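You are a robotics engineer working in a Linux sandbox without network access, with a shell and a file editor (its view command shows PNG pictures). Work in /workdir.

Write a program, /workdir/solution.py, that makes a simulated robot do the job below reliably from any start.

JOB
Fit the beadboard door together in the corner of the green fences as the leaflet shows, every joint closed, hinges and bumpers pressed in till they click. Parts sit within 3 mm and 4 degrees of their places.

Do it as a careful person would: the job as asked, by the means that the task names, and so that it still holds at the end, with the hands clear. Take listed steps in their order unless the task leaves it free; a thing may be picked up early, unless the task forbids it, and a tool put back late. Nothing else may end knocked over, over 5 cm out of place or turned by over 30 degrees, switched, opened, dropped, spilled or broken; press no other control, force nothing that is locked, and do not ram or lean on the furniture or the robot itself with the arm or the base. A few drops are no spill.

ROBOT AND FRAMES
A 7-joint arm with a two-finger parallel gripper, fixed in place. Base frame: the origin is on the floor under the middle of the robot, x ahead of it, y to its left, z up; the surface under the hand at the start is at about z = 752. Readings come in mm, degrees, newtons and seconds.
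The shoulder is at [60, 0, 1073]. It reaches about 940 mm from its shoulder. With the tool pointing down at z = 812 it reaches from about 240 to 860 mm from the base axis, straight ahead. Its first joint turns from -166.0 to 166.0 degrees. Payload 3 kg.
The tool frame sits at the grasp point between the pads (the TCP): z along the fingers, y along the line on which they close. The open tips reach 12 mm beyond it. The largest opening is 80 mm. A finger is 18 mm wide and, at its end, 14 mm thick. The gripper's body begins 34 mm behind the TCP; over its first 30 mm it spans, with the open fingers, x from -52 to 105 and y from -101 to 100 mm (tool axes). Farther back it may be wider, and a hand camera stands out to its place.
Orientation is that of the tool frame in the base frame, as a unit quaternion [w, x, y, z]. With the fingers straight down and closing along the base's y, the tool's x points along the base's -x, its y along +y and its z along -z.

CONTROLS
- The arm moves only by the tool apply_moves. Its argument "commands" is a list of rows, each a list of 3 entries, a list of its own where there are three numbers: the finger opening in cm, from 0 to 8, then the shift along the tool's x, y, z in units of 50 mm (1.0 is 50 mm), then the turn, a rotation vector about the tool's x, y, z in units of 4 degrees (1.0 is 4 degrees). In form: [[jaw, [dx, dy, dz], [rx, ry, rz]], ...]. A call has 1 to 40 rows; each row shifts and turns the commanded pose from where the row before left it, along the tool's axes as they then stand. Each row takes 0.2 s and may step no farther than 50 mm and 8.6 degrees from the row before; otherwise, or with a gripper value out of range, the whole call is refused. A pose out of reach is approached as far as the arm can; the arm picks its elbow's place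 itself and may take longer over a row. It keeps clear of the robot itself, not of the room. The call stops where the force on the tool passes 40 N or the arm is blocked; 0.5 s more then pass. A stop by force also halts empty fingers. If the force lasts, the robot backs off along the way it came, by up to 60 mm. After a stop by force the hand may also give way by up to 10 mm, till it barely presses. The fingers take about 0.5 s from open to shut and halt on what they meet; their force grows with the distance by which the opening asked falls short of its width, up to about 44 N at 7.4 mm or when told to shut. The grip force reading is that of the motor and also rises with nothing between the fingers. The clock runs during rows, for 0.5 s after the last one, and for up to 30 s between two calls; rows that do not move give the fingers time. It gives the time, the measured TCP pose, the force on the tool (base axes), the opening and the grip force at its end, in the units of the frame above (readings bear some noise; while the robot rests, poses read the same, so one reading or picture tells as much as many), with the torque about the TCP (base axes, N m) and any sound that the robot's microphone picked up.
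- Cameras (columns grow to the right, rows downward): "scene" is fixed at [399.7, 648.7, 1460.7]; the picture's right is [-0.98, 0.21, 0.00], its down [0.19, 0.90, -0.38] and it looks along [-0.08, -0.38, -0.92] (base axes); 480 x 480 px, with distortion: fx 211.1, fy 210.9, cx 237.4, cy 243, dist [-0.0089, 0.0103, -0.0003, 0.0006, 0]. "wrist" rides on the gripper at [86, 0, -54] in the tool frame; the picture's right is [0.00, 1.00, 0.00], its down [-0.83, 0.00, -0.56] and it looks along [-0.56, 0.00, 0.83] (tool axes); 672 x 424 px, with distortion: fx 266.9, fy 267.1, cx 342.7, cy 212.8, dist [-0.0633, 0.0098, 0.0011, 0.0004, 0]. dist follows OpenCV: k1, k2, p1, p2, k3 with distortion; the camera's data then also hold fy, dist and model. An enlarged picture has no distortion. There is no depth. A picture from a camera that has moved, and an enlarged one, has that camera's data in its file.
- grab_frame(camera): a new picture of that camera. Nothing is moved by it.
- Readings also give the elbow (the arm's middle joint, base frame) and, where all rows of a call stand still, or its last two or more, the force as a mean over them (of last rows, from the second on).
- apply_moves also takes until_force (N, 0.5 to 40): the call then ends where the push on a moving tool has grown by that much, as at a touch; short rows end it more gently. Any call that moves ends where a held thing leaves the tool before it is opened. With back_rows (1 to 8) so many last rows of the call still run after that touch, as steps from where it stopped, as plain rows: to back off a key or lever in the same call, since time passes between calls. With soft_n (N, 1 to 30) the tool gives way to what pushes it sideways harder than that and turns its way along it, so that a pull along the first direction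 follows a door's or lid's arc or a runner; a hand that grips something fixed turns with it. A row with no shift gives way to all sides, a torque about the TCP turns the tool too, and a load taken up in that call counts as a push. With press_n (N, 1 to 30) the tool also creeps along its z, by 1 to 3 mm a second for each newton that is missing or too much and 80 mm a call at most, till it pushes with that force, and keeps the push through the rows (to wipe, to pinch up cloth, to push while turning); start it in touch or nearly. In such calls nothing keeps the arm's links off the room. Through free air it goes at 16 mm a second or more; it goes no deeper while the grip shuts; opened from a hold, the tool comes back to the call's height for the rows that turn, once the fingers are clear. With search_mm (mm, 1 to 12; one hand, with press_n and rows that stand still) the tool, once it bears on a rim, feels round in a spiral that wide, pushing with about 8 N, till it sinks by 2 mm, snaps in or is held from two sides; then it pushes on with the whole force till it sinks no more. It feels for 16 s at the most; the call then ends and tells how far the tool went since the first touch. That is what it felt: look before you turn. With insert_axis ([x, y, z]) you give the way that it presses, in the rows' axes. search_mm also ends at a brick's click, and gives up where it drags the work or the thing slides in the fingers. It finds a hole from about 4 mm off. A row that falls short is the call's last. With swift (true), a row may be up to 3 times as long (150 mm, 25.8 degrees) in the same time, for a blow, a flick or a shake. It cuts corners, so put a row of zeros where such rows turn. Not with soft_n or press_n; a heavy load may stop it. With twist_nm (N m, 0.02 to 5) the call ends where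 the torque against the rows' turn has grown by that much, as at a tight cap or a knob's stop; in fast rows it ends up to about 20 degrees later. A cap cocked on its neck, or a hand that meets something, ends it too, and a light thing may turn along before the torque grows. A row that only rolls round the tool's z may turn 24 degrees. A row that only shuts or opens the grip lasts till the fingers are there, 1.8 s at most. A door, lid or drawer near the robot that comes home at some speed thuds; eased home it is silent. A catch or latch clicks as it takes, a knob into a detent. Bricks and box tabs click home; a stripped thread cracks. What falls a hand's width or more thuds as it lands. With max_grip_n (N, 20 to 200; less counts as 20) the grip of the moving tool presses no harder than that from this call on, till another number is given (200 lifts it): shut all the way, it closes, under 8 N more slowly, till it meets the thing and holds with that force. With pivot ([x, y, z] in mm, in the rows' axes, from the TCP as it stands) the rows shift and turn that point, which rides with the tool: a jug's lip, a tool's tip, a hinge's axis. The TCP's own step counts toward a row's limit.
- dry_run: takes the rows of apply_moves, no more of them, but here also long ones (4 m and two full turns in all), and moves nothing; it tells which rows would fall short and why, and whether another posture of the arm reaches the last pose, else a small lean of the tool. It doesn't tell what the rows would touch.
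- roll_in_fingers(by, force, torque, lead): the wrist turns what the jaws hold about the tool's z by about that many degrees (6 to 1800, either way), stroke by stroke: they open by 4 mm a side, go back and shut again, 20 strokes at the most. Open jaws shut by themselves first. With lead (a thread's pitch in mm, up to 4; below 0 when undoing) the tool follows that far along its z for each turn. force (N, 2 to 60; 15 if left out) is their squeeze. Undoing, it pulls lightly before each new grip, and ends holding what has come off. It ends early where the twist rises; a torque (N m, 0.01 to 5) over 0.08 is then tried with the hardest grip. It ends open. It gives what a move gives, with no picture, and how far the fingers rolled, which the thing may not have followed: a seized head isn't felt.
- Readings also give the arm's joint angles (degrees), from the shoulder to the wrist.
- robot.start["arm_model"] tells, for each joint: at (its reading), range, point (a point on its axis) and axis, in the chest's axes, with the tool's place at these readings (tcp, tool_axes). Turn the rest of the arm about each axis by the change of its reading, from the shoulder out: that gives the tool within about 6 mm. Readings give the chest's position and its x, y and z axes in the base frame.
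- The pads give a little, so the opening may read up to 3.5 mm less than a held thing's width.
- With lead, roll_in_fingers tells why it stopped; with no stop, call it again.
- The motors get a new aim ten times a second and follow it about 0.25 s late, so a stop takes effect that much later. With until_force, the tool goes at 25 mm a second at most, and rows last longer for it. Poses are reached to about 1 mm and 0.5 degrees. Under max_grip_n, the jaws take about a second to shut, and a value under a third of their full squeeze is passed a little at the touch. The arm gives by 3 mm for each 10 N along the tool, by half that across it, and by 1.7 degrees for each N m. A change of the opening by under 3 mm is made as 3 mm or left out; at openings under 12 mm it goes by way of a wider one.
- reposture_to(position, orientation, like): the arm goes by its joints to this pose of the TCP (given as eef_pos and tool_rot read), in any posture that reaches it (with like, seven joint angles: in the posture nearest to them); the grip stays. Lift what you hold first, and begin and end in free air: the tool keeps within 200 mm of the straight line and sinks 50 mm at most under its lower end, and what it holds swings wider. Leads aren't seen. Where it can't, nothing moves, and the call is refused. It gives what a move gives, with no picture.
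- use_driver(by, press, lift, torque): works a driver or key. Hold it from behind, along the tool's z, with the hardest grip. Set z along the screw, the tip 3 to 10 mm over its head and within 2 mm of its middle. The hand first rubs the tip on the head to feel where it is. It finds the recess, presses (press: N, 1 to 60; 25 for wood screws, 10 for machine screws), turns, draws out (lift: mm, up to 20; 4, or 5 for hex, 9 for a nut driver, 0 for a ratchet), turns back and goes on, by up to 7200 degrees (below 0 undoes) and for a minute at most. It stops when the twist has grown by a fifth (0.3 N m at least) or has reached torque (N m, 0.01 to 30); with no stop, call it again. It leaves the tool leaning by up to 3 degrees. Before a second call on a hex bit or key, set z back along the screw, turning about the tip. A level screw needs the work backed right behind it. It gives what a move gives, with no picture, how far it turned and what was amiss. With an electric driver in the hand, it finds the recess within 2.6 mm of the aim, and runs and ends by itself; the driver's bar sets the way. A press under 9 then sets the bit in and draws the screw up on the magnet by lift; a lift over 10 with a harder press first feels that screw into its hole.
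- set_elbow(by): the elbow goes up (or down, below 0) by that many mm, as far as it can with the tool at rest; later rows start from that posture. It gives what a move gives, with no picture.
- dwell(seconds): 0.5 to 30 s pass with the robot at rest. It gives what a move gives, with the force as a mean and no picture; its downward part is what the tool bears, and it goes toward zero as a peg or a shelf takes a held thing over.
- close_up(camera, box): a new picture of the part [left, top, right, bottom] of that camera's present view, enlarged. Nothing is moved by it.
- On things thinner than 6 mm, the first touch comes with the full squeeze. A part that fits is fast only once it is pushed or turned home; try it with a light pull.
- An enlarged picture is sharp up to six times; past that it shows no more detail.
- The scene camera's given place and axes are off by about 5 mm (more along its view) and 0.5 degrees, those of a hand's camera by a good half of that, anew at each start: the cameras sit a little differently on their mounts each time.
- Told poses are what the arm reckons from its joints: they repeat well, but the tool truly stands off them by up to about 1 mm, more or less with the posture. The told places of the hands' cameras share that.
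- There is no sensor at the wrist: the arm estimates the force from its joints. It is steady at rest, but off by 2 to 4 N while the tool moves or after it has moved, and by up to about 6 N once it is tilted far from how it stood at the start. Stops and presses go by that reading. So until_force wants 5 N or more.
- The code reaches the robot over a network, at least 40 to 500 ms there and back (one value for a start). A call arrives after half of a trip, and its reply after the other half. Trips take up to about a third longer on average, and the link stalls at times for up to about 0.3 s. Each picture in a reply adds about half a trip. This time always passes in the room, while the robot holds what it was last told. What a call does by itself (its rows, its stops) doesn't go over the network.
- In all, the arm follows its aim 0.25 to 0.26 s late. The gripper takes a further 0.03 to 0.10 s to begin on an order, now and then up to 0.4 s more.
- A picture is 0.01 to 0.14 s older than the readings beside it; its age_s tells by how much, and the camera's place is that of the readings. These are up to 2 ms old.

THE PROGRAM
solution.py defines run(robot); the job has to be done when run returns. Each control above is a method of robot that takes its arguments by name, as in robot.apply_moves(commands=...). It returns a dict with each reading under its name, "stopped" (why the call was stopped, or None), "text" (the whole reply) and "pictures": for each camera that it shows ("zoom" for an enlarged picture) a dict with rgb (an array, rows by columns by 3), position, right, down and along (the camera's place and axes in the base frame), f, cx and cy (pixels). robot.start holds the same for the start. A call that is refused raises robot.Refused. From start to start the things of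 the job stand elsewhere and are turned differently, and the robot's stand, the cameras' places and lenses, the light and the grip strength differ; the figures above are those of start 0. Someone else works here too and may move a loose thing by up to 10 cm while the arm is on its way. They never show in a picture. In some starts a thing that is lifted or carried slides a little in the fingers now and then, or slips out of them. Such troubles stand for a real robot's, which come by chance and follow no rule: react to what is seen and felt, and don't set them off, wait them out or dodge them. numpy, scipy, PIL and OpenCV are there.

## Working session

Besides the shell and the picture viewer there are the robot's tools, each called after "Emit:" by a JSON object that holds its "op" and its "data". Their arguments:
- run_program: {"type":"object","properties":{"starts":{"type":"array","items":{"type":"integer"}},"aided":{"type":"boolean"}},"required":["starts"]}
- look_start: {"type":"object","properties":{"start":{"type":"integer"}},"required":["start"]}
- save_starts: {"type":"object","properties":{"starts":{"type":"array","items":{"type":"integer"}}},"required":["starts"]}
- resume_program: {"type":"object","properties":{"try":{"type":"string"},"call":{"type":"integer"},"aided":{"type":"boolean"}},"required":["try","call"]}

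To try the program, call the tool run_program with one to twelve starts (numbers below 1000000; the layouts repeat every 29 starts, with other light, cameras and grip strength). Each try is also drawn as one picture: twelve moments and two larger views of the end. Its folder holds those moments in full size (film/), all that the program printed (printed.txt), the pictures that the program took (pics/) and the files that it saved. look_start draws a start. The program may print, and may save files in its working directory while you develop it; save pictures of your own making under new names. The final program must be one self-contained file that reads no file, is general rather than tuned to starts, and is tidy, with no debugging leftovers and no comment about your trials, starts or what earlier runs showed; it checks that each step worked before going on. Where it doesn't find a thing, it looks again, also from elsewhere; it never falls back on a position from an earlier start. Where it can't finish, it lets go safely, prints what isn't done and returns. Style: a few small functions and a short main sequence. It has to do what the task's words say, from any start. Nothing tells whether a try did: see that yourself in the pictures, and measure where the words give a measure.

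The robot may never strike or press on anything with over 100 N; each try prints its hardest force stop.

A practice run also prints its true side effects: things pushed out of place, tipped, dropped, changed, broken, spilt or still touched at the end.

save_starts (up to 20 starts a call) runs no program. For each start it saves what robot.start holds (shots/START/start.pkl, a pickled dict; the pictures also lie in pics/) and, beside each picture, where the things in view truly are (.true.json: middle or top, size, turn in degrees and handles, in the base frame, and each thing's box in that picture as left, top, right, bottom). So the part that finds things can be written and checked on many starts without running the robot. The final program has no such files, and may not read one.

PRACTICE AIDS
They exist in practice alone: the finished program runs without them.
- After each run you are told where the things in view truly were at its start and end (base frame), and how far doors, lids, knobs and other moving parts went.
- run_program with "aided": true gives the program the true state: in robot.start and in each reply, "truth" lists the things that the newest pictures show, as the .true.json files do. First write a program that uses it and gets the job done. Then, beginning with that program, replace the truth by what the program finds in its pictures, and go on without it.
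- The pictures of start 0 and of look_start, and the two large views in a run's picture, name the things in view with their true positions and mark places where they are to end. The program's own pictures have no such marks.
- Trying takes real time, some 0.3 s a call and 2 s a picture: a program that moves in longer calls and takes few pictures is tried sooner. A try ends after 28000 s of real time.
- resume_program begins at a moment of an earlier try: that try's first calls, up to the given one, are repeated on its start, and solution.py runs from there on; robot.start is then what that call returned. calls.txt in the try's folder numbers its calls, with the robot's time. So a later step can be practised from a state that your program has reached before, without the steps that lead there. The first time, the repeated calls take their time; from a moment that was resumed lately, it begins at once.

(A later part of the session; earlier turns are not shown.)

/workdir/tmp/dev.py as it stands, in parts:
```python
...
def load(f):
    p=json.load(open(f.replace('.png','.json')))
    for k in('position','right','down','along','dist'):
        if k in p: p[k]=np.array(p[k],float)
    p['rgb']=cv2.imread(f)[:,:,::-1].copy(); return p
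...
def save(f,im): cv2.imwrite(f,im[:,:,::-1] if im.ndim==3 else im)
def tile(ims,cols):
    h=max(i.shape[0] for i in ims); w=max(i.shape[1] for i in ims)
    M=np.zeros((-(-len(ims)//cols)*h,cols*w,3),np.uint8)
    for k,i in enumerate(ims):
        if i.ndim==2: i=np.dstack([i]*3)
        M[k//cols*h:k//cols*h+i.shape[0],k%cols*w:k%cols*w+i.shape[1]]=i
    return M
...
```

View /workdir/tmp/m1.png

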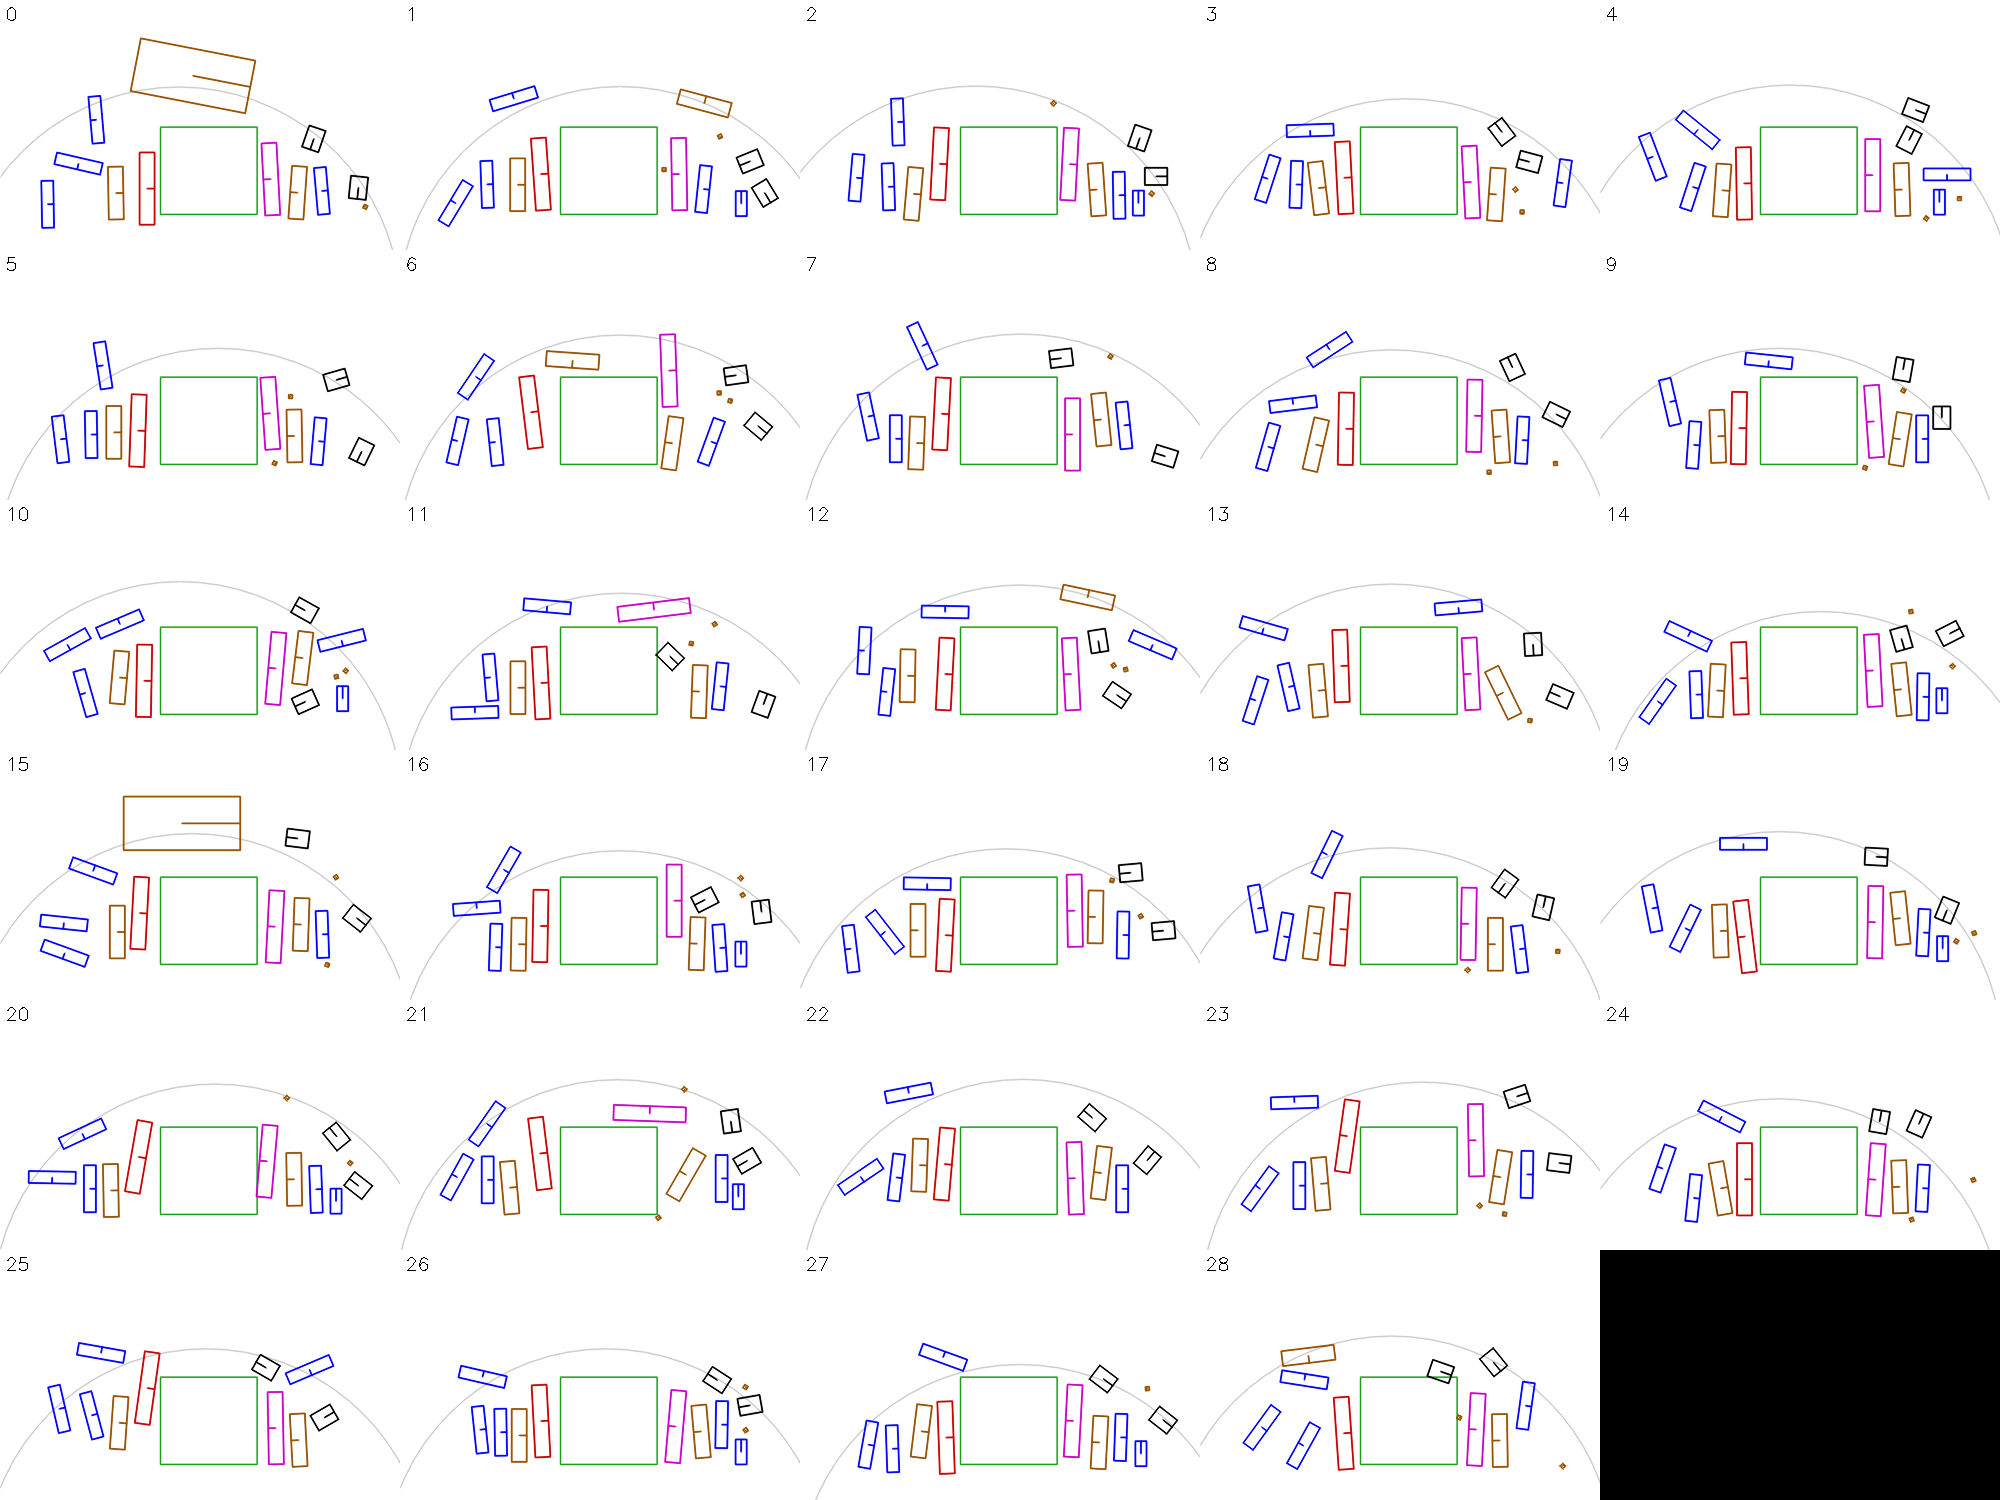

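```bash
cd /workdir; cat > src/core.py <<'E'
import itertools

import cv2
import numpy as np
from scipy import ndimage, optimize
from scipy.spatial import ConvexHull
from scipy.spatial.transform import Rotation

# The bench frame has its origin on the table under the inner corner of the fences. X runs along the
# fence of the first rail, the door lies toward -Y, and Z is up. Lengths are in mm, angles in degrees.
TABLE_GUESS = 740.0
BOARD_Z, STRIP_Z, FENCE_Z, SCREW_Z = 12.0, 15.2, 21.0, 21.7
BOARD = (-24, 324, -290, 24)
FENCES = [(-24, 324, 0, 24), (-24, 0, -290, 0)]
STRIPS = [(60, 218, -102, -86), (60, 218, -186, -170)]
SCREWS = np.array([(-12, 12), (150.2, 12), (309.6, 12), (-12, -130.4), (-12, -269.9)])
JIG_MIDDLE = np.array([150.0, -133.0, BOARD_Z])
SHOULDER = np.array([60.0, 0.0, 1073.0])
CAMERA_MOUNT = np.array([86.0, 0.0, -54.0])
TIP = 12.2
OPEN = 80.0


class Trouble(Exception):
    """A step that did not work."""


# ---------------------------------------------------------------- geometry

def turn(axis, degrees):
    return Rotation.from_euler(axis, degrees, degrees=True).as_matrix()


def wrap(degrees, period=360.0):
    return (degrees + period / 2) % period - period / 2


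def unit(degrees):
    return np.array([np.cos(np.radians(degrees)), np.sin(np.radians(degrees)), 0.0])


def bearing(vector):
    return np.degrees(np.arctan2(vector[1], vector[0]))


def up(height):
    return np.array([0.0, 0.0, height])


class Frame:
    """A rigid placement: axes R at the point p."""

    def __init__(self, p=(0, 0, 0), R=np.eye(3)):
        self.p, self.R = np.array(p, float), np.array(R, float)

    @staticmethod
    def flat(x, y, z, yaw):
        return Frame((x, y, z), turn("z", yaw))

    def __call__(self, points):
        return np.asarray(points, float) @ self.R.T + self.p

    def __matmul__(self, other):
        return Frame(self(other.p), self.R @ other.R)

    def inverse(self):
        return Frame(-self.p @ self.R, self.R.T)

    def shifted(self, by):
        return Frame(self.p + by, self.R)

    def nudged(self, shift, rotation):
        """Shifted and turned (a rotation vector) about its own origin, in the outer axes."""
        return Frame(self.p + shift, Rotation.from_rotvec(rotation, degrees=True).as_matrix() @ self.R)

    @property
    def yaw(self):
        return bearing(self.R[:, 0])


FLIP = np.diag([-1.0, 1.0, -1.0])


def tool_pose(p, heading, lean=0.0, roll=0.0):
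    """The hand camera looks toward the heading; with a lean above 0 the wrist tips that way too."""
    return Frame(p, turn("ZYX", [heading, lean, roll]) @ FLIP)


def tool_angles(pose):
    return Rotation.from_matrix(pose.R @ FLIP).as_euler("ZYX", degrees=True)


def camera_pose(target, heading, distance, lean, slant):
    """A tool pose whose camera sees the target at that distance, the ray slanted from the vertical."""
    pose = tool_pose((0, 0, 0), heading, lean)
    ray = unit(heading) * np.sin(np.radians(slant)) - up(np.cos(np.radians(slant)))
    return pose.shifted(target - distance * ray - pose(CAMERA_MOUNT))


# ---------------------------------------------------------------- pictures

class View:
    """A picture with its camera placed in the bench frame."""

    def __init__(self, picture, bench=Frame(), mount=Frame(), opening=None):
        self.rgb = picture["rgb"].astype(np.float32)
        self.told = Frame(picture["position"], np.c_[picture["right"], picture["down"], picture["along"]])
        self.focal = np.array([picture["f"], picture.get("fy", picture["f"])])
        self.centre = np.array([picture["cx"], picture["cy"]])
        self.dist = np.array(picture.get("dist", np.zeros(5)))
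        self.opening = opening
        self.place(bench, mount)

    def place(self, bench, mount):
        self.camera = bench.inverse() @ self.told @ mount

    def project(self, points):
        local = (np.asarray(points, float) - self.camera.p) @ self.camera.R
        depth = np.maximum(local[..., 2], 1e-3)
        x, y = local[..., 0] / depth, local[..., 1] / depth
        r2 = np.minimum(x * x + y * y, 4.0)
        k1, k2, p1, p2, k3 = self.dist
        k = 1 + r2 * (k1 + r2 * (k2 + r2 * k3))
        bent = [x * k + 2 * p1 * x * y + p2 * (r2 + 2 * x * x), y * k + p1 * (r2 + 2 * y * y) + 2 * p2 * x * y]
        return np.clip(np.stack(bent, -1) * self.focal + self.centre, -2e4, 2e4)

    def sample(self, image, pixels, outside=0.0):
        pixels = pixels.astype(np.float32)
        return cv2.remap(image, pixels[..., 0], pixels[..., 1], cv2.INTER_LINEAR, borderValue=(outside,) * 4)


class Plan:
    """A level grid on which pictures are laid out as seen from above."""

    def __init__(self, area, pitch):
        self.pitch, self.corner = pitch, np.array([area[0], area[2]], float)
        self.x, self.y = np.meshgrid(np.arange(area[0], area[1], pitch), np.arange(area[2], area[3], pitch))

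    def points(self, z):
        return np.stack([self.x, self.y, np.full(self.x.shape, float(z))], -1)

    def draw(self, view, image, z, outside=0.0):
        return view.sample(image, view.project(self.points(z)), outside)

    def place_of(self, column, row):
        return self.corner + np.array([column, row]) * self.pitch


def inside(x, y, boxes):
    return np.any([(x >= a) & (x <= b) & (y >= c) & (y <= d) for a, b, c, d in boxes], axis=0)


def greenness(rgb):
    return np.clip((rgb[..., 1] - np.maximum(rgb[..., 0], rgb[..., 2])) / (rgb[..., 1] + 8) / 0.15, 0, 1)


# ---------------------------------------------------------------- the arm

class Arm:
    """Moves the tool in the bench frame and keeps track of the commanded pose."""

    def __init__(self, robot):
        self.robot, self.reading = robot, robot.start
        self.bench, self.mount = Frame(), Frame()
        self.aim_in_base, self.jaw = self.pose, robot.start["gripper_width"]
        self.heard = ""

    @property
    def pose(self):
        w, x, y, z = self.reading["tool_rot"]
        return self.bench.inverse() @ Frame(self.reading["eef_pos"], Rotation.from_quat([x, y, z, w]).as_matrix())

    @property
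    def aim(self):
        return self.bench.inverse() @ self.aim_in_base

    @property
    def width(self):
        return self.reading["gripper_width"]

    @property
    def force(self):
        return np.array(self.reading["contact_force"]) @ self.bench.R

    @property
    def shoulder(self):
        return self.bench.inverse()(SHOULDER)

    def outward(self, point):
        return bearing(point - self.shoulder)

    def radius(self, point):
        return np.linalg.norm((point - self.shoulder)[:2])

    def wrist_state(self, pose):
        """Bearing and radius from the shoulder, height, and the tool's angles within the wrist's range."""
        heading, lean, roll = tool_angles(pose)
        outward = wrap(self.outward(pose.p) + self.bench.yaw) - self.bench.yaw
        return np.array([outward, self.radius(pose.p), pose.p[2], wrap(heading - outward - 45) + 45, lean, roll])

    def between(self, a, b, step, turn_step=8.0):
        """Poses from a to b: on a line if they are close, else round the shoulder and within the wrist's range."""
        start, end = self.wrist_state(a), self.wrist_state(b)
        change, length = end - start, np.linalg.norm(b.p - a.p)
        angle = np.linalg.norm([change[0] + change[3], change[4], change[5]])
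        count = int(max(1, np.ceil(length * 1.1 / step), np.ceil(angle * 1.05 / turn_step)))
        poses = []
        for t in np.arange(1, count + 1) / count:
            outward, radius, z, heading, lean, roll = start + t * change
            swing = self.shoulder * (1, 1, 0) + radius * unit(outward) + up(z)
            poses.append(tool_pose(a.p + t * (b.p - a.p) if length < 700 else swing, outward + heading, lean, roll))
        return poses

    def rows(self, poses):
        steps = [a.inverse() @ b for a, b in zip([self.aim] + poses, poses)]
        return [[self.jaw / 10, (s.p / 50).tolist(), (Rotation.from_matrix(s.R).as_rotvec(True) / 4).tolist()]
                for s in steps]

    def path(self, goals, step, turn_step=8.0):
        return [p for a, b in zip([self.aim] + goals, goals) for p in self.between(a, b, step, turn_step)]

    def can_reach(self, *goals):
        poses = self.path(list(goals), 400, 60)
        return "would fall short" not in self.robot.dry_run(commands=self.rows(poses))

    def move(self, *goals, jaw=None, step=45.0, rest=0, **options):
        """Goes through the goals, and tells why it stopped early, if it did."""
        self.jaw = self.jaw if jaw is None else float(np.clip(jaw, 0, OPEN))
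        poses = self.path(list(goals), step)
        poses += [poses[-1] if poses else self.aim] * rest
        for first in range(0, len(poses), 40):
            part = poses[first:first + 40]
            self.reading = self.robot.apply_moves(commands=self.rows(part), **options)
            self.heard += self.reading["text"]
            self.aim_in_base = self.bench @ part[-1]
            if self.reading["stopped"] or np.linalg.norm(self.pose.p - self.aim.p) > 6:
                self.aim_in_base = self.bench @ self.pose
                return self.reading["stopped"] or "the pose was not reached"
        return None

    def picture(self):
        return View(self.robot.grab_frame(camera="wrist")["pictures"]["wrist"], self.bench, self.mount, self.width)


# ---------------------------------------------------------------- the jig and the camera's mount

def match_jig(view):
    """The score and the rough frame of the best match of the jig's green pattern in a picture."""
    plan = Plan((-500, 1200, -1000, 1000), 6)
    green = plan.draw(view, greenness(view.rgb), TABLE_GUESS + 18)
    offsets = Plan((-240, 241, -240, 241), 6).points(0)
    best = (-1.0, None)
    for yaw in range(-180, 180, 3):
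        x, y, _ = np.moveaxis(offsets @ turn("z", yaw) + JIG_MIDDLE, -1, 0)
        painted = inside(x, y, FENCES + STRIPS)
        bare = inside(x, y, [BOARD]) & ~painted
        kernel = (painted / painted.sum() - bare / bare.sum()).astype(np.float32)
        _, score, _, cell = cv2.minMaxLoc(cv2.filter2D(green, -1, kernel, borderType=cv2.BORDER_CONSTANT))
        if score > best[0]:
            middle = Frame.flat(*plan.place_of(*cell), TABLE_GUESS, yaw)
            best = (score, middle @ Frame(-JIG_MIDDLE * (1, 1, 0)))
    return best


def find_screws(view):
    """(index, pixel) of the fence screws: small spots with green all round."""
    plan = Plan((-80, 380, -340, 80), 0.5)
    rgb = plan.draw(view, view.rgb, SCREW_Z)
    tint = (rgb[..., 1] - (rgb[..., 0] + rgb[..., 2]) / 2) / (rgb.mean(-1) + 10)
    green = greenness(rgb) > 0.8
    if not green.any():
        return []
    _, _, stats, centres = cv2.connectedComponentsWithStats((tint < np.median(tint[green]) / 2).astype(np.uint8))
    found = []
    for (_, _, w, h, area), centre in zip(stats, centres):
        place = plan.place_of(*centre)
        index = np.linalg.norm(SCREWS - place, axis=1).argmin()
        if 80 < area < 350 and max(w, h) < 26 and np.linalg.norm(SCREWS[index] - place) < 40:
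            found.append((index, view.project([*place, SCREW_Z])))
    return found


def calibrate(arm, views):
    """Solves the jig's frame and the camera's true place on the hand from the screws in several views."""
    sightings = [(view, find_screws(view)) for view in views]
    sightings = [(view, seen) for view, seen in sightings if seen]
    if sum(len(seen) for _, seen in sightings) < 14:
        raise Trouble("the fences are not seen well enough")

    def frames(x):
        return arm.bench @ Frame.flat(*x[:4]), Frame().nudged(x[4:7], x[7:])

    def misfit(x):
        errors = [x[4:7] / 20, x[7:] / 2]
        for view, seen in sightings:
            view.place(*frames(x))
            errors += [view.project([*SCREWS[index], SCREW_Z]) - pixel for index, pixel in seen]
        return np.concatenate(errors)

    fit = optimize.least_squares(misfit, np.zeros(10), loss="soft_l1", f_scale=0.4)
    if np.median(np.abs(fit.fun)) > 0.5:
        raise Trouble("the views of the fences do not agree")
    arm.bench, arm.mount = frames(fit.x)
    for view in views:
        view.place(arm.bench, arm.mount)
    return fit


def look_at_jig(arm):
    views = []
    for heading, distance, lean, slant in ((-80, 320, 20, 4), (0, 400, 25, 2), (0, 300, -5, 24), (90, 330, 25, 0),
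                                           (180, 330, 10, 12), (180, 300, 38, -14)):
        arm.move(camera_pose(JIG_MIDDLE, arm.outward(JIG_MIDDLE) + heading, distance, lean, slant), jaw=OPEN, rest=2)
        views.append(arm.picture())
    return views
E
cat > solution.py <<'E'
exec(open('/workdir/src/core.py').read())
import pickle
def run(robot):
    log=[]; pics=[]
    arm=Arm(robot)
    sc,arm.bench=max((match_jig(View(p)) for p in robot.start['pictures'].values()),key=lambda m:m[0])
    truth={}
    def note(r):
        for t in r['truth']: truth[(t['name'],tuple(t['centre']))]=t
    note(robot.start)
    def pic(tag):
        r=robot.grab_frame(camera='wrist'); note(r)
        pics.append((tag,r['pictures']['wrist'],arm.width))
    arm.move(Frame([*arm.pose.p[:2],max(arm.pose.p[2],310)],arm.pose.R))
    views=look_at_jig(arm)
    fit=calibrate(arm,views)
    print('cal',len(fit.fun)//2-3,np.sqrt(np.mean(fit.fun**2)).round(2),fit.x.round(2),arm.bench.p.round(1),round(arm.bench.yaw,2))
    mid=arm.outward(JIG_MIDDLE)
    for da in (56,28,0,-28,-56):
        t=arm.shoulder*(1,1,0)+650*unit(mid+da)
        st=arm.move(camera_pose(t,mid+da,430,10,20),rest=2)
        if st: print('survey',da,st)
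        pic('survey')
    pickle.dump(dict(bench=(arm.bench.p,arm.bench.R),mount=(arm.mount.p,arm.mount.R),pics=pics,truth=list(truth.values()),
       cal=[(v.told.p,v.told.R,find_screws(v)) for v in views]),open('data.pkl','wb'))
E
```

```text
(no output)
```

Emit:
{"op": "run_program", "data": {"starts": [0,6], "aided": true}}

```text
start 0: the program ran to its end; ended at 37 s after 23 calls; force stops 0; side effects: none; picture: runs/009_start0/film.png
truly, at the start (base frame, mm): hinge stile middle [286.0, 387.0, 749.0], turned -45.0 degrees; closing stile middle [625.0, 96.0, 749.0], turned 138.0 degrees; door rail middle [195.0, 455.0, 749.0], turned -44.0 degrees; door rail middle [659.0, -7.0, 749.0], turned 131.0 degrees; beadboard slat middle [175.0, 625.0, 746.0], turned -148.0 degrees; beadboard slat middle [725.0, -64.0, 746.0], turned -40.0 degrees; beadboard slat middle [332.0, 691.0, 746.0], turned 140.0 degrees; beadboard slat middle [-7.0, 600.0, 746.0], turned -44.0 degrees; press-in hinge middle [826.0, -149.0, 758.0], turned -141.0 degrees; press-in hinge middle [837.0, 89.0, 758.0], turned -154.0 degrees; door bumper middle [795.0, -215.0, 746.0], turned 113.0 degrees; door leaflet middle [690.0, 557.0, 873.0], turned -56.0 degrees
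truly, at the end (base frame, mm): hinge stile middle [286.0, 387.0, 749.0], turned -45.0 degrees; closing stile middle [625.0, 96.0, 749.0], turned 138.0 degrees; door rail middle [195.0, 455.0, 749.0], turned -44.0 degrees; door rail middle [659.0, -7.0, 749.0], turned 131.0 degrees; beadboard slat middle [175.0, 625.0, 746.0], turned -148.0 degrees; beadboard slat middle [725.0, -64.0, 746.0], turned -40.0 degrees; beadboard slat middle [332.0, 691.0, 746.0], turned 140.0 degrees; beadboard slat middle [-7.0, 600.0, 746.0], turned -44.0 degrees; press-in hinge middle [826.0, -149.0, 758.0], turned -141.0 degrees; press-in hinge middle [837.0, 89.0, 758.0], turned -154.0 degrees; door bumper middle [897.0, 18.0, 746.0], turned 2.0 degrees; door bumper middle [795.0, -215.0, 746.0], turned 113.0 degrees; bumper holder middle [741.0, -147.0, 748.0], turned 45.0 degrees
cal 27 0.11 [-1.18 -2.21  0.07  0.25 -1.58 -1.89 -0.57  0.15 -0.1  -0.11] [469.6 471.4 740.1] -44.75

start 6: the program ran to its end; ended at 39 s after 23 calls; force stops 0; side effects: none; picture: runs/009_start6/film.png
truly, at the start (base frame, mm): hinge stile middle [202.0, 595.0, 749.0], turned -38.0 degrees; closing stile middle [659.0, 350.0, 749.0], turned -43.0 degrees; door rail middle [440.0, 621.0, 749.0], turned -139.0 degrees; door rail middle [483.0, 156.0, 749.0], turned 127.0 degrees; beadboard slat middle [35.0, 610.0, 746.0], turned 141.0 degrees; beadboard slat middle [586.0, 61.0, 746.0], turned -65.0 degrees; beadboard slat middle [152.0, 825.0, 746.0], turned -79.0 degrees; beadboard slat middle [-58.0, 709.0, 746.0], turned 122.0 degrees; press-in hinge middle [745.0, -19.0, 758.0], turned -85.0 degrees; press-in hinge middle [818.0, 167.0, 758.0], turned 143.0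 degrees; door bumper middle [730.0, 165.0, 746.0], turned -44.0 degrees; door bumper middle [738.0, 117.0, 746.0], turned -55.0 degrees
truly, at the end (base frame, mm): hinge stile middle [202.0, 595.0, 749.0], turned -38.0 degrees; closing stile middle [659.0, 350.0, 749.0], turned -43.0 degrees; door rail middle [440.0, 621.0, 749.0], turned -139.0 degrees; door rail middle [483.0, 156.0, 749.0], turned 127.0 degrees; beadboard slat middle [35.0, 610.0, 746.0], turned 141.0 degrees; beadboard slat middle [586.0, 61.0, 746.0], turned -65.0 degrees; beadboard slat middle [152.0, 825.0, 746.0], turned -79.0 degrees; beadboard slat middle [-58.0, 709.0, 746.0], turned 122.0 degrees; press-in hinge middle [745.0, -19.0, 758.0], turned -85.0 degrees; press-in hinge middle [818.0, 167.0, 758.0], turned 143.0 degrees; door bumper middle [730.0, 165.0, 746.0], turned -44.0 degrees; door bumper middle [738.0, 117.0, 746.0], turned -55.0 degrees; bumper holder middle [635.0, -41.0, 748.0], turned 45.0 degrees
cal 27 0.15 [-5.65  5.89  0.28  0.12 -0.13  0.27 -2.47 -0.08 -0.15 -0.14] [364.2 576.3 740.3] -44.88
```

```bash
cd /workdir; cat > tmp/dat.py <<'E'
import sys,pickle,glob; sys.path.insert(0,'/workdir/tmp'); sys.path.insert(0,'/workdir/src')
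from dev import save,tile,load,grid
exec(open('/workdir/src/core.py').read())
def data(d):
    D=pickle.load(open(d+'/data.pkl','rb')); b=Frame(*D['bench']); m=Frame(*D['mount'])
    views=[(t,View(p,b,m,w)) for t,p,w in D['pics']]
    tr=[(t['name'],b.inverse()(t['centre']),wrap(t['yaw']-b.yaw),t['tilt']) for t in D['truth']]
    return views,tr,b,m
E
python3 - <<'E'
exec(open('/workdir/tmp/dat.py').read())
ims=[]
for s in (0,6):
    views,tr,b,m=data(f'/workdir/runs/009_start{s}')
    ims+=[v.rgb.astype(np.uint8) for t,v in views]
    plan=Plan((-560,850,-380,400),2.1)
    a=np.array([plan.draw(v,v.rgb,15,np.nan) for t,v in views])
    ims.append(np.nan_to_num(np.nanmedian(a,0))[::-1].astype(np.uint8))
save('tmp/m1.png',cv2.resize(tile(ims,3),None,fx=.8,fy=.8,interpolation=cv2.INTER_AREA))
E
```

```text
<stdin>:8: RuntimeWarning: All-NaN slice encountered
```

View /workdir/tmp/m1.png

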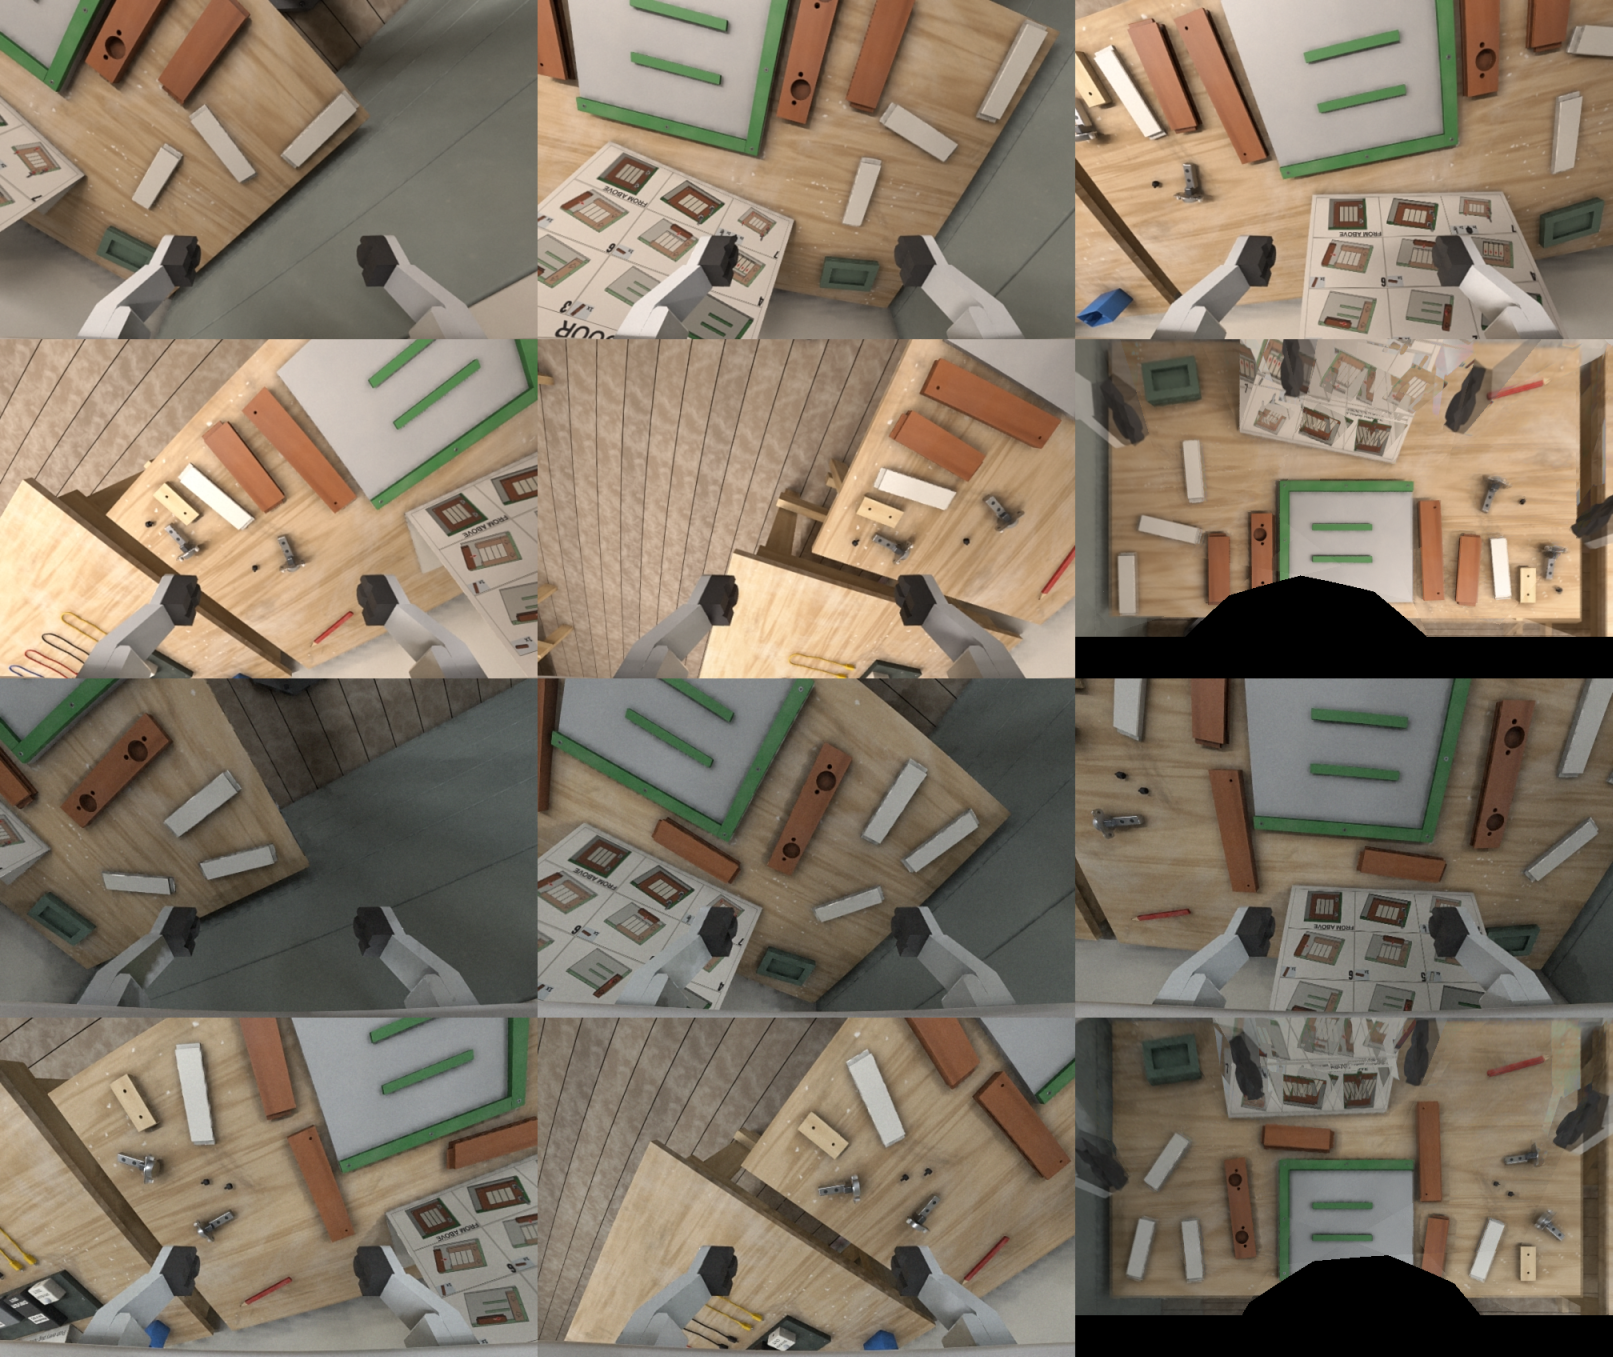

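```bash
cd /workdir; cat > tmp/exp.py <<'E'
exec(open('/workdir/src/core.py').read())
import pickle
LOG=open('log.txt','w',buffering=1)
def log(*a): print(*[np.round(x,1) if isinstance(x,(np.ndarray,float)) else x for x in a],file=LOG)
def truth(arm,pic=True):
    r=arm.robot.grab_frame(camera='scene') if pic else arm.reading
    return [(t['name'],arm.bench.inverse()(t['centre']),wrap(t['yaw']-arm.bench.yaw),t['tilt']) for t in r['truth']]
def st(arm,tag,s=None):
    r=arm.reading
    extra=[l for l in r['text'].split('\n') if l.split(':')[0] not in ('time_s','eef_pos','tool_rot','contact_force','ft_torque','gripper_width','grip_force','joint angles','elbow','chest position','chest axes','mean force') and 'joints allow' not in l]
    log(tag,'t',r['time_s'],'p',arm.pose.p,'a',tool_angles(arm.pose),'F',arm.force,'w',arm.width,r['grip_force'],[e[:200] for e in extra])
def zoom(arm,target,half):
    cam=arm.pose(CAMERA_MOUNT)
    v=arm.picture(); u,w=v.project(target); d=np.linalg.norm(target-v.camera.p)
    h=min(330,max(56,half*267/d))
    box=np.clip([u-h,w-h*.63,u+h,w+h*.63],0,[672,424,672,424])
    return arm.robot.close_up(camera='wrist',box=box.tolist())
def setup(robot):
    arm=Arm(robot)
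    sc,arm.bench=max((match_jig(View(p)) for p in robot.start['pictures'].values()),key=lambda m:m[0])
    arm.move(Frame([*arm.pose.p[:2],max(arm.pose.p[2],310)],arm.pose.R))
    calibrate(arm,look_at_jig(arm))
    pickle.dump(dict(bench=(arm.bench.p,arm.bench.R),mount=(arm.mount.p,arm.mount.R)),open('cal.pkl','wb'))
    return arm
def resume(robot,d):
    arm=Arm(robot); D=pickle.load(open(d+'/cal.pkl','rb')); arm.bench=Frame(*D['bench']); arm.mount=Frame(*D['mount'])
    pickle.dump(D,open('cal.pkl','wb'))
    return arm
def push(arm,start,heading,dist,jaw,force,tipz):
    # start: where the fingers' leading face begins
    p=np.array([*start,tipz+TIP])-9*unit(heading)
    a=tool_pose(p,heading)
    arm.move(Frame([*arm.aim.p[:2],max(arm.aim.p[2],60)],arm.aim.R),Frame([*p[:2],60],a.R),jaw=jaw)
    st(arm,' down',arm.move(a,until_force=8))
    st(arm,' push',arm.move(a.shifted(dist*unit(heading)),until_force=force,step=5))
    log('  face at',arm.pose.p+9*unit(heading))
    arm.move(arm.aim.shifted(-3*unit(heading)),arm.aim.shifted(-3*unit(heading)+up(30)))
def carry(arm,part,w,tip,slot):
    opts=[]
    for d in (90,-90):
        g=tool_pose((0,0,tip+TIP),d)
        a,b=part@g,slot@g
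        opts.append((max(abs(arm.wrist_state(a)[3]-45),abs(arm.wrist_state(b)[3]-45)),a,b))
    _,a,b=min(opts,key=lambda o:o[0])
    arm.move(Frame([*arm.aim.p[:2],max(arm.aim.p[2],90)],arm.aim.R),a.shifted(up(70)),jaw=w+7)
    arm.move(a.shifted(up(24)),rest=1)
    st(arm,' descend',arm.move(a,until_force=8))
    st(arm,' close',arm.move(jaw=0,rest=5))
    st(arm,' carry',arm.move(a.shifted(up(45)),b.shifted(up(30)),step=30,rest=1))
    arm.picture()
    st(arm,' lower',arm.move(b.shifted(up(-2)),until_force=6))
    st(arm,' open',arm.move(jaw=w+6,rest=3))
    arm.move(b.shifted(up(40)))
E
cat > solution.py <<'E'
exec(open('/workdir/tmp/exp.py').read())
def run(robot):
    arm=setup(robot)
    T=truth(arm)
    def get(n): return [Frame.flat(*t[1][:2],0,t[2]) for t in T if t[0]==n]
    def show():
        arm.move(camera_pose(JIG_MIDDLE,90,260,20,8),jaw=80)
        r=robot.grab_frame(camera='wrist')
        for t in r['truth']:
            p=arm.bench.inverse()(t['centre'])
            if -10<p[0]<330 and -300<p[1]<10: log('   ',t['name'],p,wrap(t['yaw']-arm.bench.yaw),t['tilt'])
    log('hinge stile')
    carry(arm,get('hinge stile')[0],54,4.5,Frame.flat(47,-138,BOARD_Z,0))
    push(arm,(80,-138),180,32,80,12,STRIP_Z+2.5)
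    push(arm,(27,-275),90,22,0,12,BOARD_Z+3)
    show()
    log('rail')
    r=sorted(get('door rail'),key=lambda f:f.p[0])
    carry(arm,r[0],54,5,Frame.flat(160,-47,BOARD_Z,-90))
    push(arm,(160,-80),90,32,80,10,STRIP_Z+2.5)
    push(arm,(262,-27),180,35,10,25,BOARD_Z+3)
    show()
    for k,s in enumerate(sorted(get('beadboard slat'),key=lambda f:arm.radius(f.p))):
        log('slat',k,s.p)
        x=75.5+43*k
        carry(arm,s,43,2,Frame.flat(x+20,-148,STRIP_Z,0))
        push(arm,(x+48,-140),180,33,80,8,STRIP_Z+2.5)
        push(arm,(x,-240),90,32,0,20,BOARD_Z+3)
        show()
    log('rail')
    carry(arm,r[1],54,4,Frame.flat(160,-261,BOARD_Z,90))
    push(arm,(262,-261),180,35,10,20,BOARD_Z+3)
    push(arm,(140,-295),90,42,80,25,BOARD_Z+3)
    show()
    log('closing')
    carry(arm,get('closing stile')[0],54,4,Frame.flat(275,-138,BOARD_Z,180))
    push(arm,(275,-275),90,22,10,10,BOARD_Z+3)
    push(arm,(309,-130),180,36,80,30,BOARD_Z+3)
    show()
    arm.move(camera_pose(JIG_MIDDLE,90,260,20,8),jaw=80)
E
```

```text
(no output)
```

Emit:
{"op": "run_program", "data": {"starts": [0], "aided": true}}

```text
start 0: the program ran to its end; ended at 332 s after 167 calls; force stops 6, the hardest at 40 N; side effects: none; picture: runs/010_start0/film.png
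truly, at the start (base frame, mm): hinge stile middle [286.0, 387.0, 749.0], turned -45.0 degrees; closing stile middle [625.0, 96.0, 749.0], turned 138.0 degrees; door rail middle [195.0, 455.0, 749.0], turned -44.0 degrees; door rail middle [659.0, -7.0, 749.0], turned 131.0 degrees; beadboard slat middle [175.0, 625.0, 746.0], turned -148.0 degrees; beadboard slat middle [725.0, -64.0, 746.0], turned -40.0 degrees; beadboard slat middle [332.0, 691.0, 746.0], turned 140.0 degrees; beadboard slat middle [-7.0, 600.0, 746.0], turned -44.0 degrees; press-in hinge middle [826.0, -149.0, 758.0], turned -141.0 degrees; press-in hinge middle [837.0, 89.0, 758.0], turned -154.0 degrees; door bumper middle [795.0, -215.0, 746.0], turned 113.0 degrees; door leaflet middle [690.0, 557.0, 873.0], turned -56.0 degrees
truly, at the end (base frame, mm): hinge stile middle [345.0, 460.0, 749.0], turned -44.0 degrees; closing stile middle [559.0, 211.0, 778.0], turned 136.0 degrees; door rail middle [523.0, 359.0, 761.0], turned -130.0 degrees; door rail middle [400.0, 212.0, 761.0], turned 43.0 degrees; beadboard slat middle [478.0, 303.0, 773.0], turned -60.0 degrees; beadboard slat middle [512.0, 245.0, 765.0], turned -75.0 degrees; beadboard slat middle [559.0, 199.0, 758.0], turned -59.0 degrees; beadboard slat middle [-7.0, 600.0, 746.0], turned -44.0 degrees; press-in hinge middle [837.0, 89.0, 758.0], turned -154.0 degrees; door leaflet middle [690.0, 557.0, 873.0], turned -56.0 degrees
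```

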